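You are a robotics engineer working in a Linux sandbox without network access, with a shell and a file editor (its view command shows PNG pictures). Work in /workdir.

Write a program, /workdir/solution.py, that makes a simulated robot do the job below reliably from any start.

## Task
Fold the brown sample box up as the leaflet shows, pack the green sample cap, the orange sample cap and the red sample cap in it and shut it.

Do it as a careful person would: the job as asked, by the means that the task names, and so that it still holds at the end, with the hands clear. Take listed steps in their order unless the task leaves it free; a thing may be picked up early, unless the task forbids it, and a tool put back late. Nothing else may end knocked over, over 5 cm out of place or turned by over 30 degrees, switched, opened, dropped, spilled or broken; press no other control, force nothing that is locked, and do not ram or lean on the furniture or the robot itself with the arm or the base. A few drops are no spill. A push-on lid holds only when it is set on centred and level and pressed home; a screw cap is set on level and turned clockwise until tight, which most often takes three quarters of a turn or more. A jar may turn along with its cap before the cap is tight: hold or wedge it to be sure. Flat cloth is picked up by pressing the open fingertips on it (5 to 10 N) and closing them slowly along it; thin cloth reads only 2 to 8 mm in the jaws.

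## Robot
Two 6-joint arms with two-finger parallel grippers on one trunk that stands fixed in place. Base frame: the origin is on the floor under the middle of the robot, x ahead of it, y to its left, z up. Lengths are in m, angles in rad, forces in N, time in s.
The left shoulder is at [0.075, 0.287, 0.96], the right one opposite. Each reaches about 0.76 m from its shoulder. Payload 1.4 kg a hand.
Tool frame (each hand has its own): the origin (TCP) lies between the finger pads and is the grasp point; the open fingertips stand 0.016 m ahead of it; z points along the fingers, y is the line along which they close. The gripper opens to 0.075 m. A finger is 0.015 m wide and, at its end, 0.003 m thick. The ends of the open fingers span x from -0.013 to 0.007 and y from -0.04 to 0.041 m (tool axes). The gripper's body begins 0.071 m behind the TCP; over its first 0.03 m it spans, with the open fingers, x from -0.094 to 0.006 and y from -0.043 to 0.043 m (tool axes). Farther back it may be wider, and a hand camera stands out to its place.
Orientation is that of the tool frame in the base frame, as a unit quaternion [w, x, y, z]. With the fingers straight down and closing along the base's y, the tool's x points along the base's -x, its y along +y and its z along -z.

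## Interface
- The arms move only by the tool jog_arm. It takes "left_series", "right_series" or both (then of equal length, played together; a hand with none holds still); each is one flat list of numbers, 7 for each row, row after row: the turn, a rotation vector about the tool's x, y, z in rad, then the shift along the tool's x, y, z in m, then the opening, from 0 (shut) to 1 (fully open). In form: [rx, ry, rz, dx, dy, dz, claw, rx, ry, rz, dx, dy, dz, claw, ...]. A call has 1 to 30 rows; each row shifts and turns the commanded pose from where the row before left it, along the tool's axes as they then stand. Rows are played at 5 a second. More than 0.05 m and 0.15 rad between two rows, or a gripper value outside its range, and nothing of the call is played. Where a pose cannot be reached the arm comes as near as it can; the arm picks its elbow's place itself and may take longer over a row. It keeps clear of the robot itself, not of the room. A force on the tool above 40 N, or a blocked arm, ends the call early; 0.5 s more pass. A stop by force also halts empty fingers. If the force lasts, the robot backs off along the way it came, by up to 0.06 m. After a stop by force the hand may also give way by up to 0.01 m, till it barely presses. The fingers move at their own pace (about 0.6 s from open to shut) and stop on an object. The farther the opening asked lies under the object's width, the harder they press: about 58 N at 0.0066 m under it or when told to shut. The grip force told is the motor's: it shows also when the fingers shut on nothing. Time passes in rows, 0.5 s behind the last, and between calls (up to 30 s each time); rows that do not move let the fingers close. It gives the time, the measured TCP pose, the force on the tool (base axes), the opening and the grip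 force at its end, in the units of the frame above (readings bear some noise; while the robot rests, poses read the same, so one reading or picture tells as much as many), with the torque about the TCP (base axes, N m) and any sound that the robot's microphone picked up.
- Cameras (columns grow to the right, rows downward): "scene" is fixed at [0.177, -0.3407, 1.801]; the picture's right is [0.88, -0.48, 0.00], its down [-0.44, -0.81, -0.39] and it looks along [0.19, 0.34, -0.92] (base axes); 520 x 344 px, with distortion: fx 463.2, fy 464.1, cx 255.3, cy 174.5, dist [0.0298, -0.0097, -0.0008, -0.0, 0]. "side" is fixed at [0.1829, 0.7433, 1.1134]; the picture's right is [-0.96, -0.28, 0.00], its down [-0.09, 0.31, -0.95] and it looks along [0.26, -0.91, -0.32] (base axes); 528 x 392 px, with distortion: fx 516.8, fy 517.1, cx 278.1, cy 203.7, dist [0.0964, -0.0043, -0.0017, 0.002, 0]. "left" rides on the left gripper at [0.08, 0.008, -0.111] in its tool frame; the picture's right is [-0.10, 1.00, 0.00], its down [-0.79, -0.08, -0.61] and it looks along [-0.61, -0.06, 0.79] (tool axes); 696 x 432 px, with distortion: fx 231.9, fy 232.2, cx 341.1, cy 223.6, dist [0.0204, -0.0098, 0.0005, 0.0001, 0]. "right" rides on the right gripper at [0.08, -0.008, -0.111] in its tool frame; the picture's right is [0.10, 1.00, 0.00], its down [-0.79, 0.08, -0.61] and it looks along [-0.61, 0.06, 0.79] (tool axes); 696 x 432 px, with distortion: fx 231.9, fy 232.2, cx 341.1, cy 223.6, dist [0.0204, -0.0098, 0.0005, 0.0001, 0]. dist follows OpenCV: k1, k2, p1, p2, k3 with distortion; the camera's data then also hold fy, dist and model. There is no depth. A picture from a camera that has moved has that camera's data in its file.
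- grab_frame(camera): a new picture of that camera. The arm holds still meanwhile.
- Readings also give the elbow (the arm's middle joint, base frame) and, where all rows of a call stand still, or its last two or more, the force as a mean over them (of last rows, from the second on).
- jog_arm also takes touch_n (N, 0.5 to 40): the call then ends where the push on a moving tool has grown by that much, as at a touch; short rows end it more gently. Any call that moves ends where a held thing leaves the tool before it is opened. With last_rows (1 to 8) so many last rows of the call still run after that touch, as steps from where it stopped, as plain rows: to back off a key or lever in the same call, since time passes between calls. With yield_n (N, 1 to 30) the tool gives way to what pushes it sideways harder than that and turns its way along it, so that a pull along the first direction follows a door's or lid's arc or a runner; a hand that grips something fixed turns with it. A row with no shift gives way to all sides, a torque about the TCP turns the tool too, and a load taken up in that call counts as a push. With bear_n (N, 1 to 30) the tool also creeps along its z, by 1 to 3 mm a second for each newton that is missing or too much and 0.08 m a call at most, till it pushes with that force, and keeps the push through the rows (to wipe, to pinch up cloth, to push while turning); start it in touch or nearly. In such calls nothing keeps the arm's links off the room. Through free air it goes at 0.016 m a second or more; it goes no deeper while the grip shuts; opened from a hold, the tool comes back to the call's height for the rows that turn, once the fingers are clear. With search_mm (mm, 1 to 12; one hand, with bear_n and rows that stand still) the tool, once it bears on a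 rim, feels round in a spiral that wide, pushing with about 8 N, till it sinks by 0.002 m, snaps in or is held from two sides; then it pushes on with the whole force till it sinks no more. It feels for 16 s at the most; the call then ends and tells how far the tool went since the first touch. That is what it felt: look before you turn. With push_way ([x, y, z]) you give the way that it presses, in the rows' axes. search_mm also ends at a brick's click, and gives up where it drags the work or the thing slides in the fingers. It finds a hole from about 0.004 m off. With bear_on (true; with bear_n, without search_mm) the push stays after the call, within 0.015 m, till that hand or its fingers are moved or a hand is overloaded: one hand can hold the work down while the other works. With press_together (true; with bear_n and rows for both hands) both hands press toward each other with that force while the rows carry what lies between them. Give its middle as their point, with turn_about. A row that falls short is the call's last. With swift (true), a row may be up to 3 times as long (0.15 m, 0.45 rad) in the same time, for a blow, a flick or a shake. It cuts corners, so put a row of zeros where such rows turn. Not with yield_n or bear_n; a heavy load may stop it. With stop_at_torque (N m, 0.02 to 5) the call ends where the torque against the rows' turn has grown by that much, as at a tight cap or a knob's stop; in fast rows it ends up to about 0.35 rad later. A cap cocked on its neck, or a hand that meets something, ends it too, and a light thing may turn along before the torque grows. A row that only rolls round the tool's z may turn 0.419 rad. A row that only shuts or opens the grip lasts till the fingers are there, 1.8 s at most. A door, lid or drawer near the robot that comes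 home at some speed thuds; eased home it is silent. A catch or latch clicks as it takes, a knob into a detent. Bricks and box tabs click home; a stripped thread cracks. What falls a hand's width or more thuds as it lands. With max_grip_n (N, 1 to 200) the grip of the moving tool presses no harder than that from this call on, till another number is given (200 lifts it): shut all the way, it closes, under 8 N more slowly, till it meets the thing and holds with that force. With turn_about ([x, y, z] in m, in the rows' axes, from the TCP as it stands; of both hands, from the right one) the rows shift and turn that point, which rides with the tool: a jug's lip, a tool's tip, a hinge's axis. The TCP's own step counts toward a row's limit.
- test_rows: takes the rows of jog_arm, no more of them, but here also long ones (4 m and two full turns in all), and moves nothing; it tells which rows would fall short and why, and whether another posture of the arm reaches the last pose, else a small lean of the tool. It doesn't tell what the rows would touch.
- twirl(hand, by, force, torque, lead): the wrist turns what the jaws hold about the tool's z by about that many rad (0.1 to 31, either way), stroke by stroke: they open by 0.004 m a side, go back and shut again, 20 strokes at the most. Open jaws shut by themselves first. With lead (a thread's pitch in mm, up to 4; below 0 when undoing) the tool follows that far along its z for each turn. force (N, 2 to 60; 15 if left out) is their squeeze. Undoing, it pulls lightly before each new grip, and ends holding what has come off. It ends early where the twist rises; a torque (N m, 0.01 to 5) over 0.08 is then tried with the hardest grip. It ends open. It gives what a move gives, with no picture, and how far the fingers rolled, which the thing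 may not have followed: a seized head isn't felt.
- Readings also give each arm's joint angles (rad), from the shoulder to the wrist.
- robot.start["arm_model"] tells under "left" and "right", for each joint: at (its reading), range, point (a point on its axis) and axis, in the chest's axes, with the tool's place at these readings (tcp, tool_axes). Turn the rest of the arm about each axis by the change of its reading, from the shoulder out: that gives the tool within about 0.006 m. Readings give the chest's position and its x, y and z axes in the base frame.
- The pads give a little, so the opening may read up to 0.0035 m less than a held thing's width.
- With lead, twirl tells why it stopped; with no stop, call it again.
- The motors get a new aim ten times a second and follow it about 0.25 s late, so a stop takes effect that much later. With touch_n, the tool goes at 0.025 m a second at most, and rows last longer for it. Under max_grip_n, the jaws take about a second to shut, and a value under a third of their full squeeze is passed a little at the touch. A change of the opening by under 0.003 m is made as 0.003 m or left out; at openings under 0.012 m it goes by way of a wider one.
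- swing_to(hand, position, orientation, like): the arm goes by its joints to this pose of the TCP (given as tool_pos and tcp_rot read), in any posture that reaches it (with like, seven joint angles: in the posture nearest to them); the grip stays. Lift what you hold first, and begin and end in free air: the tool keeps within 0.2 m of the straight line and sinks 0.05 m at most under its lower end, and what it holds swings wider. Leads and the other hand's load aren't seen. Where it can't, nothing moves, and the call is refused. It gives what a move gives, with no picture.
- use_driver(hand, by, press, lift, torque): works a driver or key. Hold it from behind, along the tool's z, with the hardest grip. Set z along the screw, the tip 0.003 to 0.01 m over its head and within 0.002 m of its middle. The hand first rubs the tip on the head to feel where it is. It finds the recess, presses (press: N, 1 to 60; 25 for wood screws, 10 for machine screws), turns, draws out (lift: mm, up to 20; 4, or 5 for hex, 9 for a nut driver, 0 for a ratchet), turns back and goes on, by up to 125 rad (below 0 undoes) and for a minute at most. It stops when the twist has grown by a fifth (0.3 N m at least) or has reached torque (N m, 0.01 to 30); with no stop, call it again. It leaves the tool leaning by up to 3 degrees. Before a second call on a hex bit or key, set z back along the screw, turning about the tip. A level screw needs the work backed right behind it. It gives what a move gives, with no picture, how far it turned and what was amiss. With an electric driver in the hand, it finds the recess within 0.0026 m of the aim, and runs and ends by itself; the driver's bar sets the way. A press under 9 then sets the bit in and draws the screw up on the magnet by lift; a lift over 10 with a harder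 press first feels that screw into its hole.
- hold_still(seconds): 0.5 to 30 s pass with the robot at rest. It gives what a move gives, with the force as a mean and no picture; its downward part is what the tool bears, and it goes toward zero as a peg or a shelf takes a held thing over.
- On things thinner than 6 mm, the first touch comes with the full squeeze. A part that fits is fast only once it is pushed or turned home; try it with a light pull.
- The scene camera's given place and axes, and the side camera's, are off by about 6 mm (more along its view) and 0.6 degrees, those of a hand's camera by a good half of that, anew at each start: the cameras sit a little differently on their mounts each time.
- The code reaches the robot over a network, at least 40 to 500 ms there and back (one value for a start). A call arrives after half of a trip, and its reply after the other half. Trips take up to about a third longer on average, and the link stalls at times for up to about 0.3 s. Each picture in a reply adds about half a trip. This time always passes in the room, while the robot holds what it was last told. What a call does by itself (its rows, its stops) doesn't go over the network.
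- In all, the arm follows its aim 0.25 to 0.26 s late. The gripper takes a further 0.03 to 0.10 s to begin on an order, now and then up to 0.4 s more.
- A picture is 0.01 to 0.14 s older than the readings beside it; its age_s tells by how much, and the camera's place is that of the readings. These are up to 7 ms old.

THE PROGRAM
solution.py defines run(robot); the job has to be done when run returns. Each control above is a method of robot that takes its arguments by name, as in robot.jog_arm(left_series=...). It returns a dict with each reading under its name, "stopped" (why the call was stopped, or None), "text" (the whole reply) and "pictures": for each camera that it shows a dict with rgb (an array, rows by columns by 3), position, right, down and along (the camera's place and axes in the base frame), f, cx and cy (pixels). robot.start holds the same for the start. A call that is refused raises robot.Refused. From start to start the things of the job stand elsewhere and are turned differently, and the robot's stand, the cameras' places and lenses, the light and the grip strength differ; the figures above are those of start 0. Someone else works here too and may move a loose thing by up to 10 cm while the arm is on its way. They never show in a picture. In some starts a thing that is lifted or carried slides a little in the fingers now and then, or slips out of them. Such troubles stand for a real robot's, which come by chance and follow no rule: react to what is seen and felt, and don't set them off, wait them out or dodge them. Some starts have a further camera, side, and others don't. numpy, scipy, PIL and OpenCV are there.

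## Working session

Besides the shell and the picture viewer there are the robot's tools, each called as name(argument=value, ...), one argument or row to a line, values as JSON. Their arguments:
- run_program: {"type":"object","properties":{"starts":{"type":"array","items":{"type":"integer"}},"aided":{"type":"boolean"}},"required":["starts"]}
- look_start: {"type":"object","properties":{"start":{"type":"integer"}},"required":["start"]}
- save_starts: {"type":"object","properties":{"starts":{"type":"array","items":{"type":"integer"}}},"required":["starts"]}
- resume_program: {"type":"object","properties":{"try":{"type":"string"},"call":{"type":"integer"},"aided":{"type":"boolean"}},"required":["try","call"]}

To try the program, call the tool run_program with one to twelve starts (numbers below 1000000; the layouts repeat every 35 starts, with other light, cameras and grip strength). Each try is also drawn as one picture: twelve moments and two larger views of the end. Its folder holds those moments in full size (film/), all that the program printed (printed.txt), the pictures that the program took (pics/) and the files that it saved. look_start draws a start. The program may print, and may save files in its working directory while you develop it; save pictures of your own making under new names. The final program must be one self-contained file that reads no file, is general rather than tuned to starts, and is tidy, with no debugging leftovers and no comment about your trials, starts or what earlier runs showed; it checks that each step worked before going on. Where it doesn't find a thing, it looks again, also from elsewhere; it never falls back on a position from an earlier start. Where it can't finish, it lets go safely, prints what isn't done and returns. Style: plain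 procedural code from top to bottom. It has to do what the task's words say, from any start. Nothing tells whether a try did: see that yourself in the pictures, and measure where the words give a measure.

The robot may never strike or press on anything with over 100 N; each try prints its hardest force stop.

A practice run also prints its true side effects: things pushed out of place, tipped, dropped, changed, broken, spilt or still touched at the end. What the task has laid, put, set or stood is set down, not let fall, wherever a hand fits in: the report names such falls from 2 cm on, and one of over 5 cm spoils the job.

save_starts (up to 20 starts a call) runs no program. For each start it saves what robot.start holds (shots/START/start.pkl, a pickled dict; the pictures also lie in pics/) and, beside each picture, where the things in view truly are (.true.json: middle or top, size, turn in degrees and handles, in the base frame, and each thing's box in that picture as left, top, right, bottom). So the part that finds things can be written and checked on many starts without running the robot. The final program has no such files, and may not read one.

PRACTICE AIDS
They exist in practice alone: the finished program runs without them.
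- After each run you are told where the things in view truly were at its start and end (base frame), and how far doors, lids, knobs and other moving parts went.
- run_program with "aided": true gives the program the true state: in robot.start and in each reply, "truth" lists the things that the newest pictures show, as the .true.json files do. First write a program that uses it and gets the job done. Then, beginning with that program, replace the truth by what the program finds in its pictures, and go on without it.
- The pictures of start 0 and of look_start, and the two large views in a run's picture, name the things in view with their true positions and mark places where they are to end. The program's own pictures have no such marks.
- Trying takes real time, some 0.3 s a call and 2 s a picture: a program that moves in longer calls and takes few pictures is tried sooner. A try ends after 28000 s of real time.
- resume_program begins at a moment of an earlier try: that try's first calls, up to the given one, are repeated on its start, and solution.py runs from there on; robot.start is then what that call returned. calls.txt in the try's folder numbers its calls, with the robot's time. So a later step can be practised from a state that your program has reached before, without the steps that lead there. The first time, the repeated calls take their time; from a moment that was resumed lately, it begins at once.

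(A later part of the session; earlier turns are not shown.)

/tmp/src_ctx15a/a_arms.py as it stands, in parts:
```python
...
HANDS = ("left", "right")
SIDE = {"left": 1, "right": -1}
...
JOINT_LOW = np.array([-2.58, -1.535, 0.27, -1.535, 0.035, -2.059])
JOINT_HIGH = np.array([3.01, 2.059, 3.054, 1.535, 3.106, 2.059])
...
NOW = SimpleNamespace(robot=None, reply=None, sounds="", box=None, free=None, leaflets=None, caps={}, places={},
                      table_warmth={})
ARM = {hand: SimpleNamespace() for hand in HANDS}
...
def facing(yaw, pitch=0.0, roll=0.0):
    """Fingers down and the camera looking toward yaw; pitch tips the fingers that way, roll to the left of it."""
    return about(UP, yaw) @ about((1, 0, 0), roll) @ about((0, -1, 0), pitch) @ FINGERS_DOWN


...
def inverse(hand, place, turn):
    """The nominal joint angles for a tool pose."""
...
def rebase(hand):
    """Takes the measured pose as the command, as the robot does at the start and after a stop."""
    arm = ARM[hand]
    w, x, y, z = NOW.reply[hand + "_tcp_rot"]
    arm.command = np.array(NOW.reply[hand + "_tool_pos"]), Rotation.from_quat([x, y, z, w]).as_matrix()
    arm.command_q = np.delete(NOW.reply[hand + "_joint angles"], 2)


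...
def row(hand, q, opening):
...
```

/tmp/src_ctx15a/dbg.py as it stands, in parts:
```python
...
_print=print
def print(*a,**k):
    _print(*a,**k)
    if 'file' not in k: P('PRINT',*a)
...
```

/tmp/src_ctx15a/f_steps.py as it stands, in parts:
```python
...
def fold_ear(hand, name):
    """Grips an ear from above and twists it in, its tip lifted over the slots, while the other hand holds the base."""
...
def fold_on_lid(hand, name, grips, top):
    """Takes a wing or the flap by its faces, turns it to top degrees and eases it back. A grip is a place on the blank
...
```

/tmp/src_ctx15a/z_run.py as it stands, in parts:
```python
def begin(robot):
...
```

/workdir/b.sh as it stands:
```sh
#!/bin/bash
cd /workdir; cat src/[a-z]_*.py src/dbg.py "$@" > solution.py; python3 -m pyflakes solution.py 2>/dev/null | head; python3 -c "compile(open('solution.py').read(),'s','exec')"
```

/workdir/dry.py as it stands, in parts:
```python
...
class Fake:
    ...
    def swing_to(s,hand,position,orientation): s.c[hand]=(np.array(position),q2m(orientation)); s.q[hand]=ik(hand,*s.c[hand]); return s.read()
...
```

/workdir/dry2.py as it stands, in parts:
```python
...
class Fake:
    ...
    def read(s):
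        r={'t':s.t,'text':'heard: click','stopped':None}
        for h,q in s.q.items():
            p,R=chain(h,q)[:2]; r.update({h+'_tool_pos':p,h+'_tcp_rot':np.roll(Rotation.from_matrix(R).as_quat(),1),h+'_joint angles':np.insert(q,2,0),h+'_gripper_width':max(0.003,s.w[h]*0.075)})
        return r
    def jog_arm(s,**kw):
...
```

```bash
cd /workdir; cat ld.py | head -30; cat dry2.py; ls runs/068_start85/states | tr '\n' ' '; grep -n "## state" runs/068_start96/out.txt | sed -n 12,24p; grep -n "## state" runs/068_start91/out.txt | awk -F: '$1>560 && $1<640'
```

```text
import glob,sys,pickle,os
src=''.join(open(f).read() for f in sorted(glob.glob('/workdir/src/[a-z]_*.py')))
exec(src); np.set_printoptions(precision=4, suppress=True, linewidth=250)
def mkview(d): return classify(SimpleNamespace(**d))
def overlay(v,box,pose=None,k=2):
    im=cv2.resize(v.rgb[:,:,::-1],None,fx=k,fy=k,interpolation=cv2.INTER_CUBIC).copy(); pose=pose or v.pose
    m=match_edges(v,box,pose,3)
    for s in solids(box):
        px=project(v,s,pose); n=len(px)//2
        cv2.polylines(im,[np.int32((px[:n]+.5)*k*8-4)],True,(255,0,0),1,cv2.LINE_AA,shift=3)
    for p in m.pixels: cv2.circle(im,tuple(np.int32((p+.5)*k*8-4)),8,(0,0,255),-1,shift=3)
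    return im
"dry run with an ideal robot: reach and clearances.  dry2.py [-v] layouts"
import sys
exec(open('ld.py').read())
MAPS=pickle.load(open('maps.pkl','rb'))
def spheres(h,q,w):
    p,R,O,A=chain(h,q); L=[(x,y,-90,22) for x in(-75,-44,-13) for y in(-24,24)]+[(88,0,-111,32),(40,0,-115,12),(-44,0,-130,35),(-44,0,-166,40)]
    L+=[(x,s*(w/2+t),z,r) for s in(1,-1) for x,t,z,r in((-2,0,4,8),(-10,0,-18,14),(-22,-4,-48,22))]
    L=np.array(L)/1e3; C=list(p+L[:,:3]@R.T); r=list(L[:,3])
    for t in np.linspace(0,1,6): C.append(O[3]+(O[2]-O[3])*t); r.append(0.04)
    K=np.vstack([p+np.array(((-20,0,-45),(-80,0,-86),(-10,0,-86),(80,0,-111),(-44,0,-120),(-44,0,-166)))/1e3@R.T,O[3]])
    return np.array(C),np.array(r),K
RB=np.array([44,51,35,28,40,45,45])/1e3; RA=np.array([25,23,22,0,54,67,45])/1e3
def body(h,q,w):
    p,R=chain(h,q)[:2]; k=p+GUARD_BALLS[:,:3]@R.T+np.outer((1,-1,0,0,0),R[:,1])*w*0.0375
    return (np.minimum(np.linalg.norm(np.maximum(np.abs(k)-TRUNK,0),axis=1),np.linalg.norm(np.maximum(np.abs(k-shoulder(h))-0.048*UP,0),axis=1)-0.04)-GUARD_BALLS[:,3]).min()
def wedge(C,foot,y0,y1,xs):
    "distance to an A-frame: foot x, half width xs, y range, 0.26 high"
    dx=np.abs(C[:,0]-foot-xs); z=C[:,2]-TABLE; n=np.array([0.26,xs])/np.hypot(0.26,xs)
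    d=np.maximum(np.maximum((foot+0.27*z-C[:,0])*0.965,C[:,0]-foot-2*xs),z-0.26); dy=np.maximum(np.maximum(y0-C[:,1],C[:,1]-y1),0)
    return np.where(dy>0,np.hypot(np.maximum(d,0),dy),d)
def caller():
    f=sys._getframe(1); L=[]
    while f.f_code.co_name!='run':
        if f.f_code.co_name not in ('play','move','go','travel','servo','settle','<lambda>','jog_arm','achieve','act'): L.append(f.f_code.co_name)
        f=f.f_back
    return '<'.join(L[:4])
def step():
    f=sys._getframe(1)
    while f.f_back.f_code.co_name!='run': f=f.f_back
    return f.f_code.co_name
QUE={h:[] for h in HANDS}; _target=target
def target(h,q,aim): QUE[h].append(q); return _target(h,q,aim)
JOINT_PLAY=JOINT_PLAY*0
class Fake:
    class Refused(Exception): pass
    def __init__(s):
        s.q={h:inverse(h,np.array([0.29,SIDE[h]*0.29,0.93]),facing(0)) for h in HANDS}; s.c={h:chain(h,q)[:2] for h,q in s.q.items()}; s.w={h:1 for h in s.q}; s.t=0; s.start=s.read(); s.worst={}; s.qc=dict(s.q); s.pics=0; s.calls=0; s.T={}
    def read(s):
        r={'t':s.t,'text':'heard: click','stopped':None}
        for h,q in s.q.items():
            p,R=chain(h,q)[:2]; r.update({h+'_tool_pos':p,h+'_tcp_rot':np.roll(Rotation.from_matrix(R).as_quat(),1),h+'_joint angles':np.insert(q,2,0),h+'_gripper_width':max(0.003,s.w[h]*0.075)})
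        return r
    def jog_arm(s,**kw):
        rows={h:np.reshape(kw[h+'_series'],(-1,7)) for h in s.q if h+'_series' in kw}; who=caller()
        for i in range(len(next(iter(rows.values())))):
            s.t+=0.2
            for h,r in rows.items():
                p,R=s.c[h]; s.c[h]=(p+R@r[i,3:6],R@rot(r[i,:3])); s.w[h]=r[i,6]; qc=inverse(h,*s.c[h]); s.qc[h]=qc; s.q[h]=QUE[h].pop(0)
            (A,a,_),(B,b,_)=[spheres(h,s.q[h]+sag(h,s.q[h]),s.w[h]*75) for h in s.q]; KA,KB=[spheres(h,s.qc[h],0)[2] for h in s.q]
            m={'arms':min((np.linalg.norm(A[:,None]-B,axis=2)-a[:,None]-b).min(),(np.linalg.norm(KA[:,None]-KB,axis=2)-RA[:,None]-RA).min())-0.012,'plate':min(body(h,s.qc[h],s.w[h]) for h in s.q)}
            C=np.vstack([A,B]); r=np.r_[a,b]; hi=np.r_[0:10,22:32]
            m['table']=(C[hi,2]-TABLE-r[hi]).min()+0.005
            m['leafL']=(wedge(C,s.xe+0.225,s.ye+0.785,2,0.1)-r).min(); m['leafB']=(wedge(C,s.foot,-0.3,0.15,0.1)-r).min()
            if 'cap' not in who: m['caps']=min((np.hypot(np.maximum(np.linalg.norm(C[:,:2]-p,axis=1)-0.029,0),np.maximum(C[:,2]-TABLE-0.026,0))-r).min() for p in NOW.caps.values()) if NOW.caps else 1
            S=[x for x in solids(NOW.box) if x[:,2].max()>TABLE+0.015]
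            if S:
                Pp=np.vstack([np.linspace(x[j],x[(j+1)%len(x)],8) for x in S for j in range(len(x))]+[np.linspace(a,b,8) for x in S if len(x)==8 for a,b in zip(np.linspace(x[0],x[1],8),np.linspace(x[3],x[2],8))]); hb=np.r_[0:10,16:32,38:44]
                if not who.startswith('carry_stroke'): m['box']=(np.linalg.norm(C[hb,None]-Pp,axis=2)-r[hb,None]).min()
                if who.startswith(('come','survey','locate','rest','pack')): hf=np.r_[10:16,32:38]; hf=np.r_[10:16] if list(rows)==['left'] else np.r_[32:38] if list(rows)==['right'] else hf; m['fing']=(np.linalg.norm(C[hf,None]-Pp,axis=2)-r[hf,None]).min()
            for k,v in m.items(): s.worst[who,k]=min(s.worst.get((who,k),(1,'')),(v,' '.join(h[0]+str(np.round(ARM[h].aim['at']*100).astype(int)) for h in rows)))
        s.t+=0.8; s.calls+=1; s.T[who.split('<')[-1] if 0 else step()]=s.t; return s.read()
    def hold_still(s,seconds): s.t+=seconds; return s.read()
def one(n):
    global calibrate,map_table,find_cap,take_view,measure,check_cap,is_packed,table_edges
    box,caps,free=MAPS[n]; F=Fake(); NOW.free=free; NOW.caps={}; NOW.box=dict(box)
    xe,foot,ye=_edges(); F.xe,F.foot,F.ye=xe,foot,ye; x,y=np.moveaxis(GRID,-1,0)
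    xe=round(xe*20+.2)/20; ye=round(ye*20-.2)/20; F.xe,F.ye=xe,ye; free=(x>xe)&(y>ye)&(y<0.58)&((x<foot)|free); free&=~((y>ye+0.785)&(x>xe+0.225)&(x<xe+0.42)); NOW.free=free; NOW.leaflets=distances(~free&(x>xe+0.08)&(y>ye+0.05))
    calibrate=lambda:[0]; map_table=lambda v:0; check_cap=lambda h:0; is_packed=lambda *a:True
    find_cap=lambda v,c: NOW.caps.get(c,np.array(caps[CAPS.index(c)]))
    def take_view(c): F.pics+=1; F.t+=0.5
    def measure(views,guesses,loose,turns,reach):
        b=dict(NOW.box)
        if len(guesses)>1: b.update(guesses[1])
        for k,r in loose.items():
            if r==(0,44): b[k]+=9
        return SimpleNamespace(box=b,hits=99,share=1)
    moves=[]
    global carry_cap
    def carry_cap(c,h,p): moves.append(f"{c[0]}{np.round(NOW.caps[c]*100).astype(int)}>{np.round(p[-1][0][:2]*100).astype(int)}"); return _cc(c,h,p)
    print(f'{n} {xe:.2f} {foot:.2f} {ye:.2f}',end=' '); CAR.clear(); run(F); moves.insert(0,''.join(CAR))
    print(f't{F.t:.0f}',' '.join(moves[:1]+[str(len(moves)-1)]+moves[-3:] if '-p' in sys.argv else moves[:-3]).replace('[ ','[').replace(' -','-'))
    seen={('box','shut')}; '-v' in sys.argv and print('  ',' '.join(OPT).replace('pinch','p').replace('fold_e','e').replace('fold','f')); OPT.clear()
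    for (who,k),(v,w) in sorted(F.worst.items(),key=lambda i:i[1][0]):
        key=(k,who.split('<')[-1])
        if v<(0.03 if '-v' in sys.argv else 0.008) and key not in seen: print(f'      {k} {v*1e3:.0f} {who} {w}'); seen.add(key)
OPT=[]; _fr=first_reachable
def first_reachable(h,o,p):
    r=_fr(h,o,p); t=f"{sys._getframe(1).f_code.co_name[:6]}{h[0]}{np.round(r)}"
    if not OPT or OPT[-1]!=t: OPT.append(t)
    return r
CAR=[]; _cs=carry_stroke; _br=bring
def carry_stroke(g): CAR[-1]=str(int(CAR[-1])+1); _cs(g)
def bring(g): CAR.append('0'); _br(g)
import builtins
def print(*a,**k):
    if a and a[0]!='The box is folded, packed and shut.' and a!=LAST[0]: builtins.print(*a,**k)
    LAST[0]=a
LAST=[0]
_edges=table_edges; _cc=carry_cap
if __name__=='__main__':
    L=[int(a) for a in sys.argv[1:] if a.isdigit()] or range(35)
    for n in L: one(n)
0000.pkl 0036.pkl 0047.pkl 0057.pkl 0068.pkl 0078.pkl 0088.pkl 0098.pkl 0110.pkl 0122.pkl 0136.pkl 0147.pkl 0159.pkl 0173.pkl 0192.pkl 0211.pkl 0222.pkl 0240.pkl 0261.pkl 0272.pkl 0282.pkl 0293.pkl 0305.pkl 0317.pkl 0329.pkl 0341.pkl 0360.pkl 0390.pkl 0402.pkl 0406.pkl 0416.pkl 0419.pkl 0429.pkl 0453.pkl 0464.pkl 0475.pkl 0493.pkl 0504.pkl 0522.pkl 0532.pkl 0551.pkl 0562.pkl 0573.pkl 0577.pkl 0588.pkl 0592.pkl 0603.pkl 0607.pkl 0636.pkl 0637.pkl 171:## state 147 t256 real451 survey
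183:## state 158 t273 real480 survey
196:## state 170 t292 real510 survey
209:## state 182 t310 real540 survey
223:## state 196 t344 real601 survey
224:## state 196 t344 real601 step the ears
243:## state 215 t387 real681 survey
268:## state 237 t436 real773 survey
280:## state 248 t453 real800 survey
299:## state 267 t496 real880 survey
318:## state 286 t541 real957 survey
319:## state 286 t541 real957 step the front wall
331:## state 297 t560 real984 survey
570:## state 519 t1202 real2153 survey
587:## state 536 t1251 real2265 survey
599:## state 547 t1276 real2310 survey
624:## state 570 t1333 real2419 survey
639:## state 582 t1361 real2463 survey
```

```bash
cd /workdir; cat > t.py <<'E'
exec(open('ld.py').read())
class Stop(Exception): pass
def test(run,call,fn):
    S=pickle.load(open(f'runs/{run}/states/{call:04d}.pkl','rb')); vars(NOW).update(S['now'])
    for h in HANDS: vars(ARM[h]).update(S['arm'][h])
    global play,settle,check_card,wait,leave
    def play(t,**k):
        for h in t: LAST[h]=[s[0] for s in t[h]]
    settle=check_card=wait=lambda *a,**k:0
    def leave(h,*a,**k):
        print(run,h); print(np.array(LAST[h])); raise Stop
    try: fn()
    except Stop: pass
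LAST={}
test('068_start85',240,lambda:fold_ear('left','right back ear'))
test('068_start96',215,lambda:fold_ear('right','left back ear'))
test('068_start91',547,lambda:fold_on_lid('left','right wing',[(196,-117,s) for s in (27,22,32,17)],153))
print(JOINT_LOW,JOINT_HIGH)
import pprint
s=pickle.load(open(glob.glob('shots/*/start.pkl')[0],'rb')); print([j['range'] for j in s['arm_model']['left']['joints']] if 'joints' in s['arm_model']['left'] else s['arm_model']['left'])
E
python3 t.py
```

```text
068_start85 left
[[ 0.5155  0.6481  1.7753  0.7201  1.587   0.2506]
 [ 0.552   0.6721  1.7478  0.728   1.5427  0.1212]
 [ 0.5722  0.6795  1.7326  0.7341  1.5367  0.0252]
 [ 0.5924  0.681   1.7321  0.7383  1.5315 -0.0708]
 [ 0.6122  0.6353  1.7774  0.7133  1.5264 -0.1672]
 [ 0.632   0.6297  1.7872  0.6998  1.5213 -0.2637]
 [ 0.6517  0.6233  1.7985  0.6965  1.5164 -0.3603]
 [ 0.67    0.6129  1.8172  0.6908  1.5119 -0.4582]
 [ 0.6882  0.6017  1.8372  0.685   1.5077 -0.5564]
 [ 0.706   0.5898  1.8584  0.679   1.5038 -0.6548]
 [ 0.706   0.5898  1.8584  0.679   1.5038 -0.6548]]
068_start96 right
[[ 0.5119  0.6759  1.7233  0.7707  1.5824  0.2272]
 [ 0.548   0.7057  1.701   0.7727  1.5593  0.0918]
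 [ 0.5677  0.7149  1.6954  0.7742  1.5539 -0.0047]
 [ 0.5874  0.7165  1.695   0.7752  1.5484 -0.1012]
 [ 0.6067  0.6624  1.7263  0.7604  1.543  -0.1981]
 [ 0.626   0.6567  1.7367  0.7473  1.5377 -0.295 ]
 [ 0.6451  0.65    1.7486  0.7437  1.5326 -0.3922]
 [ 0.6629  0.6393  1.7682  0.7376  1.5279 -0.4906]
 [ 0.6805  0.6278  1.789   0.7313  1.5235 -0.5893]
 [ 0.6978  0.6155  1.811   0.725   1.5194 -0.6883]
 [ 0.6978  0.6155  1.811   0.725   1.5194 -0.6883]]
068_start91 left
[[ 1.0592  0.1336  2.5097 -0.0237  2.1499 -0.8047]
 [ 1.0058  0.0608  2.4427  0.0844  2.0615 -0.6951]
 [ 0.9596  0.0568  2.3902  0.1598  1.9975 -0.6149]
 [ 0.9114  0.0604  2.3405  0.2257  1.9308 -0.5399]
 [ 0.8596  0.1115  2.297   0.2802  1.8611 -0.471 ]
 [ 0.8065  0.1303  2.2566  0.3277  1.7897 -0.4056]
 [ 0.7525  0.1395  2.2193  0.369   1.7172 -0.3429]
 [ 0.6969  0.1506  2.189   0.4016  1.6435 -0.2834]
 [ 0.6411  0.1639  2.1621  0.4291  1.5695 -0.2255]
 [ 0.5855  0.1793  2.1388  0.4517  1.4955 -0.1686]
 [ 0.5855  0.1793  2.1388  0.4517  1.4955 -0.1686]]
[-2.58  -1.535  0.27  -1.535  0.035 -2.059] [3.01  2.059 3.054 1.535 3.106 2.059]
{'at': [0.7271, 0.20176, 0.0, 1.50814, 1.42541, 1.56137, 0.7175], 'range': [[-2.58309, 3.01942], [-1.53589, 2.05949], [0.0, 0.0], [0.03491, 3.05433], [-1.53589, 1.53589], [0.03491, 3.10669], [-2.05949, 2.05949]], 'point': [[0.06, 0.3, -0.0409], [0.0749, 0.2867, 0.0], [0.0749, 0.2867, 0.0], [0.1144, 0.2515, 0.2586], [0.3019, 0.0847, 0.2841], [0.3318, 0.0582, 0.2104], [0.3023, 0.0841, 0.1748]], 'axis': [[0.0, 0.0, -1.0], [0.6647, 0.7472, 0.0], [0.0, 0.0, 0.0], [0.6647, 0.7472, 0.0], [0.6647, 0.7472, 0.0], [0.7471, -0.6646, 0.0063], [0.0015, 0.0112, 0.9999]], 'slides': [False, False, False, False, False, False, False], 'tcp': [0.2581, 0.083, 0.0439], 'tool_axes': [[-1.0, 0.0095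, 0.0014], [0.0095, 0.9999, -0.0112], [-0.0015, -0.0112, -0.9999]]}
```

```bash
cd /workdir; grep -c "can't take that pose" runs/*/out.txt | grep -v ":0"; grep -h -B1 -A1 "can't take that pose" runs/0[0-5]*/out.txt runs/06[0-7]*/out.txt | cut -c1-200 | head -20; diff <(sed -n '/^def play/,/^def blend/p' runs/067_start36/solution.py) <(sed -n '/^def play/,/^def blend/p' runs/068_start85/solution.py); diff <(sed -n '/^def leave/,/^def leaning/p' runs/067_start36/solution.py) <(sed -n '/^def leave/,/^def leaning/p' runs/068_start85/solution.py); sed -n 606,632p runs/068_start91/out.txt | cut -c1-180
```

```text
runs/012_start0/out.txt:2
runs/068_start85/out.txt:1
runs/068_start91/out.txt:1
runs/068_start96/out.txt:1
rolled     t60 l[-2.7 84.3 -2.9] e[-2.7 -0.6 -5.4] r[0.  0.4 0.4] w26 F[-4.  1. 15.] LS10 box[1. 6.] -0.3
  !! 61.8 ["left hand out of reach, approached as far as the arm can: row 1 (row 1: the arm can't take that pose from this posture; short by 0.0 m and 0.052 rad)"]
up         t64 l[ 7.7 82.5 53.6] e[ 7.7 -2.3  1.1] r[-1.3  2.2 -1. ] w51 F[ 0. -1. -3.] LS10 box[-0.  7.] -0.7
--
rolled     t174 r[-37.  -81.1  -1.4] e[-2.   0.3 -4.1] r[0.8 1.3 0.3] w54 F[-3. -4. 16.] LS23 RS35 box[-1. -3.] 0.4
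  !! 175.4 ["right hand out of reach, approached as far as the arm can: row 1 (row 1: the arm can't take that pose from this posture; short by 0.0 m and 0.052 rad)"]
up         t178 r[-27.4 -79.5  53. ] e[7.6 2.  0.3] r[-1.3  0.2  2.2] w75 F[-1.  0. -1.] LS23 RS12 box[-1.  2.] 0.1
79,80c79,80
< def move_cap(colour,goal,*a):
<     P('MOVE CAP',colour,NOW.caps[colour],'->',goal); _move_cap(colour,goal,*a); dump('cap')
---
> def move_cap(colour,*a):
>     P('MOVE CAP',colour,NOW.caps[colour]); _move_cap(colour,*a); P('  put at',NOW.caps[colour]); dump('cap')
hover:4          t1294 l[185 -132 103] e[2 -1 -3] w40 F[1 -1 2] RS89 LFE90 RFE90 RBE86 box[-2 -1 0.1]
take:3           t1296 l[164 -119 85] e[1 -2 -3] w40 F[1 -1 2] RS89 LFE90 RFE90 RBE86 box[-2 -0 0.1]
take:4           t1299 l[162 -118 85] e[-1 -1 -2] w2 F[1 -1 3] RS89 LFE90 RFE90 RBE86 BW40 box[-2 -0 0.1]
fold_on_lid:17   t1304 l[157 -73 94] e[1 7 -1] w2 F[3 2 5] RS89 LFE90 RFE90 RBE86 BW40 lid2 LF-4 RW152 box[-0 0 0.7]
fold_on_lid:20   t1317 l[148 -97 102] e[-1 0 -1] w2 F[5 1 3] RS89 LFE90 RFE90 RBE86 BW38 lid5 RW90 box[0 -1 0.0]
  !! 1319.2 ["left hand out of reach, approached as far as the arm can: row 1 (row 1: the arm can't take that pose from this posture; short by 0.0 m and 0.052 rad)"]
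leave:2          t1319 l[148 -97 102] e[0 0 0] w30 F[0 -1 -0] RS89 LFE90 RFE90 RBE86 BW38 RW90 box[0 -1 0.0]
PRINT fold the right wing: a move was cut short (None)
back_off:11      t1321 l[153 -94 96] e[5 3 -7] w50 F[-2 -0 1] RS89 LFE90 RFE90 RBE86 BW38 RW90 box[0 -1 0.0]
leave:2          t1322 l[160 -92 140] e[-3 5 1] w50 F[1 1 -2] RS89 LFE90 RFE90 RBE86 BW38 RW90 box[0 -1 0.0]
back_off:11      t1324 r[-7 -1 4] e[9 -2 3] w20 F[-1 -1 17] RS89 LFE90 RFE90 RBE86 BW38 RW90 box[-0 -1 0.1]
leave:2          t1326 r[-13 35 6] e[9 25 -34] w20 F[-1 -4 -2] RS89 LFE90 RFE90 RBE86 BW39 RW90 box[-2 12 -1.7]
rise:6           t1328 r[-19 18 99] e[3 9 -31] w20 F[-0 -1 -1] RS89 LFE90 RFE90 RBE86 BW39 RW90 box[-2 12 -1.7]
rise:6           t1329 l[164 -90 151] e[2 7 -2] w50 F[-1 2 -3] RS89 LFE90 RFE90 RBE86 BW39 RW90 box[-2 12 -1.7]
rise:6           t1330 r[-18 19 122] e[3 10 -31] w20 F[-0 -0 -2] RS89 LFE90 RFE90 RBE86 BW39 RW90 box[-2 12 -1.7]
survey:13        t1333 l[175 -68 168] e[6 4 -15] w0 F[4 1 -1] r[-42 152 164] e[3 14 -20] w0 F[-1 -3 1] RS89 LFE90 RFE90 RBE86 BW39 RW90 box[-2 12 -1.6]
  measure v89 hits394 share0.91 0.7s LS91 RS91 LFE87(90) RFE87(90) LBE87 RBE88 FW89 WT89 IW91 BW39 LW89 RW90
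SURVEY 0.360 -0.071 132.7 LS91 RS91 LFE87(90) RFE87(90) LBE87 RBE88 FW89 WT89 IW91 BW39 LW89 RW90 box[-1 -0 0.1]
## state 570 t1333 real2419 survey
come:3           t1340 r[3 130 56] e[3 28 -26] w30 F[-0 0 3] l[334 -184 169] e[-0 1 -1] w0 F[-3 -1 1] RS89 LFE90 RFE90 RBE86 box[-1 0 -0.0]
hover:3          t1342 r[3 133 26] e[3 31 -26] w30 F[-1 -0 2] RS89 LFE90 RFE90 RBE86 box[-1 0 -0.0]
hover:4          t1344 r[4 116 35] e[4 14 -17] w30 F[0 0 -2] RS89 LFE90 RFE90 RBE86 box[1 -9 0.7]
take:3           t1346 r[3 128 2] e[3 26 -20] w30 F[1 0 2] RS89 LFE90 RFE90 RBE86 box[2 -11 0.9]
take:4           t1349 r[3 126 1] e[3 24 -21] w0 F[0 -0 2] RS89 LFE90 RFE90 RBE86 box[2 -12 1.2]
PRINT bring the box into place: the right hand isn't holding the card
  !! 1350.4 ["right hand out of reach, approached as far as the arm can: row 1 (row 1: the arm would meet the robot's body; short by 0.005 m and 0.017 rad)"]
back_off:11      t1350 r[5 127 -0] e[0 0 0] w20 F[0 0 14] RS89 LFE90 RFE90 RBE86 box[2 -12 1.2]
```

```bash
cd /workdir; for s in 80 101; do grep -n "SURVEY" runs/068_start$s/out.txt | head -6 | cut -c1-100;  sed -n '92,112p' runs/068_start$s/out.txt | cut -c1-170 | grep -v "measure\|rise"; done; grep -c "passed its limit" runs/06[0-8]*/out.txt | grep -v ":0"
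```

```text
96:SURVEY 0.351 -0.022 21.5  box[2 -4 -0.1]
113:SURVEY 0.374 -0.044 78.1  box[-2 -4 0.1]
124:SURVEY 0.440 -0.032 140.9  box[-4 -1 -0.1]
135:SURVEY 0.449 0.009 188.9  box[-3 0 -0.1]
146:SURVEY 0.414 0.034 193.4  box[-2 1 -0.1]
159:SURVEY 0.416 0.029 193.3 LS4 box[-2 1 -0.2]
survey:13        t160 l[44 157 132] e[1 -1 2] w0 F[3 -2 1] r[-70 -120 131] e[5 -2 1] w0 F[4 -1 1]  box[4 -6 -1.8]
SURVEY 0.351 -0.022 21.5  box[2 -4 -0.1]
## state 78 t160 real257 survey
drag_stroke:31   t163 l[245 5 42] e[-1 5 -1] w0 F[-5 5 1] r[-89 -123 41] e[-1 -2 -2] w0 F[-5 1 1]  box[2 -4 -0.2]
drag_stroke:32   t165 l[249 0 16] e[3 0 3] w0 F[-0 -1 2] r[-88 -123 9] e[0 -2 -4] w0 F[0 0 2]  box[2 -4 -0.2]
drag_stroke:33   t167 l[248 0 7] e[2 0 4] w0 F[-1 2 11] r[-87 -124 4] e[1 -3 1] w0 F[1 0 14]  box[2 -4 -0.2]
drag_stroke:34   t172 l[124 190 2] e[0 0 0] w0 F[-0 0 1] r[105 -171 5] e[0 0 0] w0 F[-0 0 1]  box[14 -36 56.5]
PRINT turn the blank round: a move was cut short (stopped in row 23 (right hand): the force on the tool passed its limit at 40 N (the readings are from after the stop); t
back_off:11      t174 l[122 183 6] e[-3 -6 4] w20 F[-1 -1 2]  box[15 -34 56.7]
leave:2          t175 l[138 191 42] e[11 -7 1] w20 F[-1 0 -2]  box[16 -33 56.4]
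back_off:11      t178 r[105 -165 6] e[1 7 2] w20 F[1 1 3]  box[16 -33 56.4]
leave:2          t180 r[90 -179 38] e[1 0 -3] w20 F[6 -0 -1]  box[16 -33 56.4]
survey:13        t184 l[42 154 130] e[4 -3 -0] w0 F[3 -3 1] r[-75 -126 127] e[-4 -4 -3] w0 F[4 -1 -0]  box[16 -33 56.7]
97:SURVEY 0.381 -0.050 30.6  box[-0 -3 0.3]
114:SURVEY 0.389 -0.059 69.4  box[-2 -3 0.2]
125:SURVEY 0.474 -0.056 137.1  box[-2 -1 0.3]
136:SURVEY 0.486 -0.030 184.1  box[-2 -0 0.0]
147:SURVEY 0.416 0.035 194.5  box[0 1 0.0]
160:SURVEY 0.417 0.029 194.4 LS7 box[-0 0 0.3]
drag_stroke:35   t148 l[-18 132 58] e[6 -7 3] w0 F[-1 1 -0] r[-192 -107 57] e[12 -5 4] w0 F[-0 1 -1]  box[-105 15 1.1]
survey:13        t153 l[61 153 130] e[0 -2 0] w0 F[3 -3 0] r[-87 -107 133] e[1 -2 3] w0 F[4 -2 1]  box[-5 -1 1.1]
SURVEY 0.381 -0.050 30.6  box[-0 -3 0.3]
## state 79 t153 real257 survey
drag_stroke:31   t156 l[246 2 43] e[-0 2 0] w0 F[-5 4 1] r[-87 -121 40] e[1 0 -3] w0 F[-4 2 0]  box[-0 -3 0.4]
drag_stroke:32   t158 l[246 2 13] e[-0 2 0] w0 F[-1 0 2] r[-91 -118 7] e[-3 3 -6] w0 F[0 0 2]  box[-0 -3 0.4]
drag_stroke:33   t160 l[248 2 7] e[2 2 4] w0 F[-1 -0 12] r[-89 -119 4] e[-1 2 1] w0 F[1 -1 13]  box[-0 -3 0.4]
drag_stroke:34   t164 l[182 151 5] e[0 0 0] w0 F[-3 4 2] r[42 -182 5] e[0 0 0] w0 F[2 -2 4]  box[-1 -17 39.0]
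PRINT turn the blank round: a move was cut short (stopped in row 17 (right hand): the force on the tool passed its limit at 40 N (the readings are from after the stop); t
back_off:11      t165 l[179 145 9] e[-3 -6 4] w20 F[-4 1 2]  box[1 -16 39.0]
leave:2          t167 l[191 154 44] e[10 -10 2] w20 F[4 -3 -0]  box[2 -15 39.0]
back_off:11      t169 r[43 -173 7] e[2 9 3] w20 F[3 -0 3]  box[2 -15 39.0]
leave:2          t171 r[27 -187 41] e[2 1 -0] w20 F[5 -2 -0]  box[2 -15 39.0]
survey:13        t175 l[68 150 127] e[4 -5 -3] w0 F[3 -4 -0] r[-94 -105 126] e[-5 -2 -4] w0 F[4 -2 0]  box[2 -15 38.9]
runs/061_start17/out.txt:2
runs/062_start3/out.txt:2
runs/062_start4/out.txt:2
runs/062_start8/out.txt:4
runs/062_start9/out.txt:2
runs/067_start49/out.txt:3
runs/068_start101/out.txt:2
runs/068_start80/out.txt:2
runs/068_start85/out.txt:2
runs/068_start88/out.txt:2
runs/068_start91/out.txt:2
```

```bash
cd /workdir; for s in 80 101; do grep "^places" runs/068_start$s/out.txt | cut -c1-600; done; grep -B3 "passed its limit" runs/06[1-7]*/out.txt | grep -v PRINT | cut -c1-190 | grep -A1 -B1 "drag" | head -20; ls runs/068_start80/film runs/068_start80/pics | head -30; sed -n 1,176p src/c_setup.py
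```

```text
places {'pivot': [0.394, -0.001], 'right side': [0.41, 0.035, 194.0], 'left side': [0.41, -0.035, 166.0], 'front': [0.42, -0.002, 98.0], 'lid': [0.374, -0.002, 98.0], 'right wing': [0.38, 0.01, 225.0], 'left wing': [0.374, -0.022, 135.0], 'flap': [0.375, 0.0, 86.0]} edges [ 0.244  0.728 -0.352] caps {'green': array([0.348, 0.267]), 'orange': array([ 0.4326, -0.201 ]), 'red': array([ 0.5257, -0.2078])}
places {'pivot': [0.43, -0.025], 'right side': [0.41, 0.035, 194.0], 'left side': [0.41, -0.035, 166.0], 'front': [0.42, -0.05, 98.0], 'lid': [0.41, -0.05, 98.0], 'right wing': [0.41, 0.01, 225.0], 'left wing': [0.41, -0.02, 135.0], 'flap': [0.41, 0.0, 86.0]} edges [ 0.28   0.776 -0.448] caps {'green': array([0.4079, 0.2169]), 'orange': array([ 0.4935, -0.2759]), 'red': array([ 0.3936, -0.2583])}
runs/068_start80/film:
00_0s.png
01_47s.png
02_96s.png
03_137s.png
04_222s.png
05_343s.png
06_532s.png
07_696s.png
08_858s.png
09_1004s.png
10_1241s.png
11_1458s.png

runs/068_start80/pics:
000_left.json
000_left.png
000_right.json
000_right.png
000_scene.json
000_scene.png
000_side.json
000_side.png
002_scene.json
002_scene.png
003_left.json
003_left.png
004_right.json
004_right.png
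006_left.json

# ---------------------------------------------------------------- calibration

# x, y toward the hand's own side, height, then yaw, pitch and roll toward the other side
CALIBRATION_POSES = ((0.36, 0.14, 0.20, 0, 8, 12), (0.36, 0.24, 0.13, 75, 15, 0), (0.38, 0.17, 0.09, 0, 12, 50),
                     (0.45, 0.08, 0.11, 10, 28, 0), (0.35, 0.05, 0.10, 10, 25, -35), (0.36, 0.02, 0.10, -55, 0, 12),
                     (0.29, 0.06, 0.10, 20, 0, 0))
ARM_DOUBT = np.repeat([0.04, 0.006, 0.014, 0.003, 0.006], [6, 3, 2, 3, 3])
FINGER_APEXES = np.array([(0.0065, -0.0395, 0.016), (0.0065, 0.0395, 0.016)])


def resting(hand):
    return to(np.array([0.27, 0.32 * SIDE[hand] - 0.02, 0.91]), facing(0))


def rest(*hands):
    away = [hand for hand in hands if norm(ARM[hand].aim["at"] - resting(hand)["at"]) > 0.02]
    if away:
        travel({hand: resting(hand) for hand in away})


def find_apexes(view):
    """Where the two open fingertips end in a hand camera's picture; not a number where the background is dark."""
    apexes = np.full((2, 2), np.nan)
    for k, (column, line) in enumerate(np.int32(project(view, FINGER_APEXES, MOUNT[view.camera]))):
        patch = np.float32(view.rgb[line - 16:line + 16, column - 20:column + 20, 0])
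        patch = cv2.resize(cv2.GaussianBlur(patch, (0, 0), 0.6), None, fx=4, fy=4, interpolation=cv2.INTER_CUBIC)
        dark, light = np.percentile(patch, 2), np.median(patch[:40])
        labels = cv2.connectedComponents(np.uint8(patch < (dark + light) / 2))[1]
        lines, columns = np.nonzero(labels == np.bincount(labels[-1], minlength=2)[1:].argmax() + 1)
        if light > 2 * dark and len(lines) and lines.min() > 8:
            apexes[k] = column - 20.375 + columns[lines < lines.min() + 4].mean() / 4, line - 16.5 + lines.min() / 4
    return apexes


def fit_arms(views, box):
    """Fits both arms' errors to the camera poses seen against the blank. Gives the worst view's misfit."""
    middle = np.array([box["x"], box["y"], TABLE])
    noise = np.diag(np.repeat([0.0005, 0.002], 3) ** 2)
    weights = [np.linalg.cholesky(np.linalg.inv(view.doubt + noise)).T for view in views]
    apexes = {view.camera: (view, np.ma.median(np.ma.masked_invalid(
        [other.apexes for other in views if other.camera == view.camera]), axis=0)) for view in views}
    scales = np.r_[ARM_DOUBT, ARM_DOUBT, 0.03, 0.03, 0.1]

    def misses(x):
        x = x * scales
        errors, shift, turn = dict(zip(HANDS, x[:34].reshape(2, 17))), flat(x[34:36]), rot(x[36] * UP)
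        parts = []
        for view, weight in zip(views, weights):
            place, axes = camera_pose(view.camera, view.q, errors[view.camera])
            seen_place, seen_axes = middle + shift + turn @ (view.seen[0] - middle), turn @ view.seen[1]
            parts.append(weight @ np.r_[place - seen_place, rotvec(axes @ seen_axes.T)])
        for hand, (view, pixels) in apexes.items():
            parts.append(np.ma.filled(project(view, FINGER_APEXES, mount(hand, errors[hand])) - pixels, 0).ravel() / 0.6)
        return np.concatenate(parts + [x / scales])

    result = least_squares(misses, np.zeros(len(scales)), loss="soft_l1", f_scale=2, ftol=1e-4)
    x = result.x * scales
    for hand, error in zip(HANDS, x[:34].reshape(2, 17)):
        ARM[hand].error = error
        aim_here(hand)
    for view in views:
        view.pose = camera_pose(view.camera, view.q, ARM[view.camera].error)
    NOW.box = {**box, "x": box["x"] + x[34], "y": box["y"] + x[35], "yaw": box["yaw"] + np.degrees(x[36])}
    return np.sqrt((result.fun[:6 * len(views)].reshape(-1, 6) ** 2).mean(1)).max()


def sight_blank(view, box):
    """Adds to a view the pose that its camera must have if the flat blank lies as box says."""
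    near = search([view], box, np.arange(-9, 10, 3), 0.08)[0]
    turn = about(UP, box["yaw"] - near["yaw"])
    place = flat([box["x"], box["y"]]) + turn @ (view.pose[0] - flat([near["x"], near["y"]]))
    result = fit([SimpleNamespace(**{**vars(view), "pose": (place, turn @ view.pose[1])})], box, {}, (0.015, 0.06),
                 (20, 14, 9, 6, 4, 3))
    view.seen, view.doubt, view.apexes = result.poses[0], result.doubt * 2, find_apexes(view)
    return result.hits > 60 and result.share > 0.75


def calibrate():
    """Finds the flat blank and looks at it from many postures with each hand."""
    for _ in range(3):
        travel({hand: dict(resting(hand), gap=75) for hand in HANDS}, hold=3)
        overview = [take_view(camera) for camera in ("scene", *HANDS)]
        blank = {"x": 0.4, "y": 0.0, "yaw": 0.0, **dict.fromkeys(PANELS, 0.0)}
        blank = search(overview, blank, np.arange(0, 360, 6), 0.35)[0]
        views = []
        for hand in HANDS:
            s = SIDE[hand]
            for x, y, height, yaw, pitch, roll in CALIBRATION_POSES:
                travel({hand: to(np.array([x, s * y, TABLE + height]), facing(-s * yaw, pitch, -s * roll))}, hold=4)
                settle(hand, tries=0)
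                view = take_view(hand)
                if sight_blank(view, blank):
                    views.append(view)
                    if len(views) == 1 or views[-2].camera != hand:
                        fit_arms(views, blank)
            travel({hand: to(np.array([0.3, s * 0.15, 0.9]), facing(0))})
            rest(hand)
        if all(sum(view.camera == hand for view in views) >= 5 for hand in HANDS) and fit_arms(views, blank) < 3:
            for view in overview[1:]:
                view.pose = camera_pose(view.camera, view.q, ARM[view.camera].error)
            return overview + views
    raise Trouble("the flat box wasn't seen well enough to calibrate the arms")


# ---------------------------------------------------------------- table and caps

CAPS = ("green", "orange", "red")
CAP_RADIUS, CAP_HEIGHT = 0.029, 0.026


def cap_colours(view):
    red, green, blue = view.colours
    fiery = (red - green > 0.28) & (red - blue > 0.5)
    yellowish = green - blue > 0.4 * (red - green)
    return {"green": (green - red > 0.35) & (green - blue > 0.22), "orange": fiery & yellowish, "red": fiery & ~yellowish}


def find_cap(views, colour):
    """The place of a cap in the nearest view that shows it whole, or None."""
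    found = []
    for view in views:
        mask = np.uint8(from_above(view, cap_colours(view)[colour], CAP_HEIGHT / 2) > 0.5)
        for contour in cv2.findContours(mask, cv2.RETR_EXTERNAL, cv2.CHAIN_APPROX_SIMPLE)[0]:
            moments = cv2.moments(cv2.convexHull(contour))
            if moments["m00"] < 80:
                continue
            place = GRID[0, 0] + CELL * np.array([moments["m01"], moments["m10"]]) / moments["m00"]
            sight = np.append(place, TABLE) - view.pose[0]
            radius = CAP_RADIUS - CELL / 2
            whole = np.pi * radius ** 2 + 2 * radius * CAP_HEIGHT * norm(sight[:2]) / -sight[2]
            misfit = abs(moments["m00"] * CELL ** 2 / whole - 1)
            if misfit < 0.25 and place[0] < 0.78 and abs(place[1]) < 0.58:
                looming = 0.004 * sight[:2] / max(norm(sight[:2]), 0.05)  # the rim is nearer the lens than the foot
                found.append((norm(sight) + 2 * misfit, *(place - looming)))
    return np.array(min(found)[1:]) if found else None


def footprint(pieces):
    return paint(GRID.shape[:2], [cell(piece) for piece in pieces])


def distances(marked):
    """For each cell of GRID, how far it is to the nearest marked one."""
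    return distance_transform_edt(marked == 0) * CELL if marked.any() else np.ones(marked.shape)


def room(start, way):
    """How far the free table goes from a place in a direction."""
    steps = np.arange(0, 0.8, CELL)
    return steps[np.argmin(sample(np.float32(NOW.free), cell(np.array(start) + np.outer(steps, way))) > 0.5)]


def table_edges():
    """The x of the table's near edge, the x where the free table ends ahead, and the y of its right edge."""
    far = 0.4 + min(room((0.4, y), (1, 0)) for y in (-0.1, 0, 0.1))
    return 0.4 - room((0.4, 0), (-1, 0)), far, -room((0.4, 0), (0, -1))


def map_table(views):
    """Marks the cells that more views show as table or card than as floor, leaflet or anything else."""
    votes = 0
    for view in views:
        labels = cv2.connectedComponents(cv2.erode(np.uint8(view.card != 0), np.ones((3, 3))))[1]
        table = (labels > 0) & (np.bincount(labels.ravel())[labels] > 6000)
        grey = (view.light < -0.7) & (view.colours[1] - view.colours[0] < 0.23)
        caps = cv2.dilate(np.uint8(sum(cap_colours(view).values())), np.ones((9, 9))) > 0
        votes = votes + from_above(view, np.where(table, 1, np.where(grey | caps, 0, -1)))
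    disc = cv2.getStructuringElement(cv2.MORPH_ELLIPSE, (19, 19))
    free = cv2.morphologyEx(np.uint8(votes > 0.5), cv2.MORPH_CLOSE, disc) & (votes > -1.5)
    labels = cv2.connectedComponents(cv2.morphologyEx(free, cv2.MORPH_OPEN, disc))[1]
    free = binary_fill_holes(labels == np.bincount(labels[labels > 0]).argmax())
    bare = free & (distances(footprint(solids(NOW.box))) > 0.02)  # the blank may overhang the table's edge
    NOW.free = free & (footprint([GRID[bare]]) > 0)
    near, _, right = table_edges()
    NOW.leaflets = distances(~NOW.free & (GRID[..., 0] > near + 0.08) & (GRID[..., 1] > right + 0.05))
```

```bash
cd /workdir; cat > exp/g1.py <<'E'

def run(robot):
    begin(robot); R=robot
    def show(tag,r=None):
        r=r or NOW.reply
        _print(tag,'t',r['t'],r['stopped'],[l[:260] for l in r['text'].split('\n') if l.strip() and not l.startswith(('left_','right_','t:','chest','left joints','right joints','stops so far'))],np.round(np.array(r['right_tool_pos'])*1e3,1),np.round(np.array(r['right_tcp_rot']),3),np.round(np.array(r['left_tool_pos'])*1e3,1))
    def raw(h,*rows,**k):
        NOW.reply=R.jog_arm(**{h+'_series':[float(v) for r in rows for v in r]},**k); return NOW.reply
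    def probe(tag):
        for h in HANDS: 
            ARM[h].q=np.delete(NOW.reply[h+'_joint angles'],2)
        for p in ((0.3,0.25,0.95),(0.36,0.15,0.87)):
            ways={h:(np.array([p[0],SIDE[h]*p[1],p[2]]),facing(0)) for h in HANDS}
            T={h:[(q,40) for q in np.linspace(ARM[h].command_q,inverse(h,*ways[h]),14)]+[(inverse(h,*ways[h]),40)]*4 for h in HANDS}
            NOW.reply=R.jog_arm(**{h+'_series':[v for s in T[h] for v in row(h,*s)] for h in HANDS})
        show(tag)
    probe('first'); probe('again')
    def spoil():
        raw('right',*[(0,0.14,0,0.01,0,0,0.5)]*25); show('spoil')
    spoil()
    r=NOW.reply; NOW.reply=R.swing_to(hand='right',position=list(r['right_tool_pos']),orientation=list(r['right_tcp_rot']),like=list(r['right_joint angles'])); show('swing')
    new=NOW.reply; NOW.reply=r; rebase('right'); NOW.reply=new
    probe('after swing'); probe('again')
    # against the trunk
    raw('right',*[(0,0,0,0.03,0,0.006,0.5)]*14); show('spoil2')
    r=NOW.reply
    try:
        NOW.reply=R.swing_to(hand='right',position=list(r['right_tool_pos']),orientation=list(r['right_tcp_rot']),like=list(r['right_joint angles'])); show('swing')
    except R.Refused as e: _print('refused',e)
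    new=NOW.reply; NOW.reply=r; rebase('right'); NOW.reply=new
    probe('after swing2'); probe('again')
    spoil()
    raw('right',*[(0,0,0,0,0,-0.004,0.5)]*8,touch_n=0.5); show('touch')
    if NOW.reply['stopped']:
        for h in HANDS: rebase(h)
    else: rebase('right')
    probe('after touch'); probe('again')
E
./b.sh exp/g1.py
```

```text
(no output)
```

run_program(
  starts=[0],
  aided=true,
)

```text
start 0: the program ran to its end; ended at 82 s after 22 calls; force stops 0; side effects: none; picture: runs/069_start0/film.png
truly, at the start (base frame, m): brown sample box middle [0.378, 0.014, 0.741], turned -88.0 degrees; sample cap middle [0.31, 0.229, 0.753], turned -104.0 degrees; brown sample box inside top [0.38, 0.014, 0.743], turned -88.0 degrees; sample cap middle [0.351, -0.22, 0.753], turned 77.0 degrees; sample cap middle [0.515, -0.219, 0.753], turned 14.0 degrees; brown sample box left front ear middle [0.285, 0.133, 0.741], turned to 0.0 degrees (shut 90.0, open 0.0); brown sample box wall top middle [0.267, 0.01, 0.741], turned to -0.0 degrees (shut 90.0, open 0.0); brown sample box inner wall middle [0.244, 0.009, 0.741], turned to 0.0 degrees (shut 90.0, open 0.0); brown sample box front wall middle [0.291, 0.011, 0.741], turned to -0.0 degrees (shut 90.0, open 0.0); brown sample box left side middle [0.374, 0.136, 0.741], turned to 0.0 degrees (shut 90.0, open 0.0); brown sample box right front ear middle [0.294, -0.111, 0.741], turned to 0.0 degrees (shut 90.0, open 0.0); brown sample box left back ear middle [0.46, 0.139, 0.741], turned to 0.0 degrees (shut 90.0, open 0.0); brown sample box back wall middle [0.465, 0.017, 0.741], turned to -0.0 degrees (shut 90.0, open 0.0); brown sample box right side middle [0.383, -0.108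, 0.741], turned to 0.0 degrees (shut 90.0, open 0.0); brown sample box right back ear middle [0.469, -0.104, 0.741], turned to 0.0 degrees (shut 90.0, open 0.0); brown sample box left lid wing middle [0.546, 0.133, 0.741], turned to 0.0 degrees (shut 90.0, open 0.0)
truly, at the end (base frame, m): brown sample box middle [0.378, 0.014, 0.741], turned -88.0 degrees; sample cap middle [0.31, 0.229, 0.753], turned -104.0 degrees; brown sample box inside top [0.38, 0.014, 0.743], turned -88.0 degrees; sample cap middle [0.351, -0.22, 0.753], turned 77.0 degrees; sample cap middle [0.515, -0.219, 0.753], turned 14.0 degrees; brown sample box left side middle [0.374, 0.136, 0.741], turned to 0.0 degrees (shut 90.0, open 0.0); brown sample box right side middle [0.383, -0.108, 0.741], turned to 0.0 degrees (shut 90.0, open 0.0); brown sample box left front ear middle [0.285, 0.133, 0.741], turned to 0.0 degrees (shut 90.0, open 0.0); brown sample box right front ear middle [0.294, -0.111, 0.741], turned to 0.0 degrees (shut 90.0, open 0.0); brown sample box left back ear middle [0.46, 0.139, 0.741], turned to 0.0 degrees (shut 90.0, open 0.0); brown sample box right back ear middle [0.469, -0.104, 0.741], turned to 0.0 degrees (shut 90.0, open 0.0); brown sample box front wall middle [0.291, 0.011, 0.741], turned to -0.0 degrees (shut 90.0, open 0.0); brown sample box wall top middle [0.267, 0.01, 0.741], turned to -0.0 degrees (shut 90.0, open 0.0); brown sample box back wall middle [0.465, 0.017, 0.741], turned to -0.0 degrees (shut 90.0, open 0.0); brown sample box inner wall middle [0.244, 0.009, 0.741], turned to 0.0 degrees (shut 90.0, open 0.0); brown sample box left lid wing middle [0.546, 0.133, 0.741], turned to 0.0 degrees (shut 90.0, open 0.0)
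truly, parts that move: brown sample box left front ear turns from 90 (shut) to 0 (open) degrees: 0 at the start, 0 to 0 on the way, 0 at the end; brown sample box wall top turns from 90 (shut) to 0 (open) degrees: -0 at the start, -0 to -0 on the way, -0 at the end; brown sample box inner wall turns from 90 (shut) to 0 (open) degrees: 0 at the start, 0 to 0 on the way, 0 at the end; brown sample box front wall turns from 90 (shut) to 0 (open) degrees: -0 at the start, -0 to -0 on the way, -0 at the end; brown sample box left side turns from 90 (shut) to 0 (open) degrees: 0 at the start, 0 to 0 on the way, 0 at the end; brown sample box right front ear turns from 90 (shut) to 0 (open) degrees: 0 at the start, 0 to 0 on the way, 0 at the end; brown sample box left back ear turns from 90 (shut) to 0 (open) degrees: 0 at the start, 0 to 0 on the way, 0 at the end; brown sample box back wall turns from 90 (shut) to 0 (open) degrees: -0 at the start, -0 to -0 on the way, -0 at the end
first t 8.8 None [] [ 354.9 -154.7  873.3] [-0.007 -0.002  1.     0.004] [354.1 157.2 871.6]
again t 17.9 None [] [ 354.5 -152.6  871.7] [-0.007 -0.001  1.     0.003] [352.8 156.2 872.7]
spoil t 19.8 None ['right hand out of reach, approached as far as the arm can: row 5 (row 5: joint 4 at its end (1 is at the shoulder); short by 0.009 m and 0.14 rad)'] [ 321.5 -148.2  877.6] [-0.262 -0.001  0.965 -0.006] [353.  156.  872.8]
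swing t 21.0 None [] [ 320.2 -148.2  878.6] [-0.265 -0.001  0.964 -0.005] [353.1 155.9 872.8]
after swing t 30.1 None [] [ 354.6 -153.4  873.4] [-0.008 -0.002  1.     0.003] [353.9 154.9 872.8]
again t 39.0 None [] [ 355.  -153.8  872.6] [-0.007 -0.002  1.     0.003] [354.2 155.7 872.2]
spoil2 t 41.3 None ["right hand out of reach, approached as far as the arm can: row 7 (row 7: the arm would meet the robot's body; short by 0.022 m and 0.0 rad)"] [ 171.8 -152.7  833.3] [-0.01  -0.007  1.    -0.002] [354.5 155.5 872.3]
swing t 42.4 None [] [ 172.2 -151.9  833. ] [-0.009 -0.003  1.    -0.001] [354.6 155.4 872.3]
after swing2 t 51.6 None [] [ 353.3 -154.7  872.3] [-0.006 -0.003  1.     0.   ] [353.9 155.7 871.2]
again t 60.6 None [] [ 353.8 -155.8  872. ] [-0.005 -0.003  1.     0.   ] [354.1 154.6 871.9]
spoil t 62.5 None ['right hand out of reach, approached as far as the arm can: row 5 (row 5: joint 4 at its end (1 is at the shoulder); short by 0.01 m and 0.14 rad)'] [ 321.1 -150.6  877.9] [-0.261  0.002  0.965 -0.007] [354.3 154.4 872. ]
touch t 63.8 None ['right hand out of reach, approached as far as the arm can: row 2 (row 2: joint 4 at its end (1 is at the shoulder); short by 0.006 m and 0.0 rad)'] [ 320.5 -150.3  880.7] [-0.265  0.002  0.964 -0.006] [354.5 154.3 872. ]
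after touch t 72.8 None [] [ 354.  -154.8  871.7] [-0.017  0.     1.     0.01 ] [353.5 156.1 871.1]
again t 81.8 None [] [ 356.4 -154.9  871.7] [-0.016  0.001  1.     0.01 ] [353.3 155.5 871.3]
```

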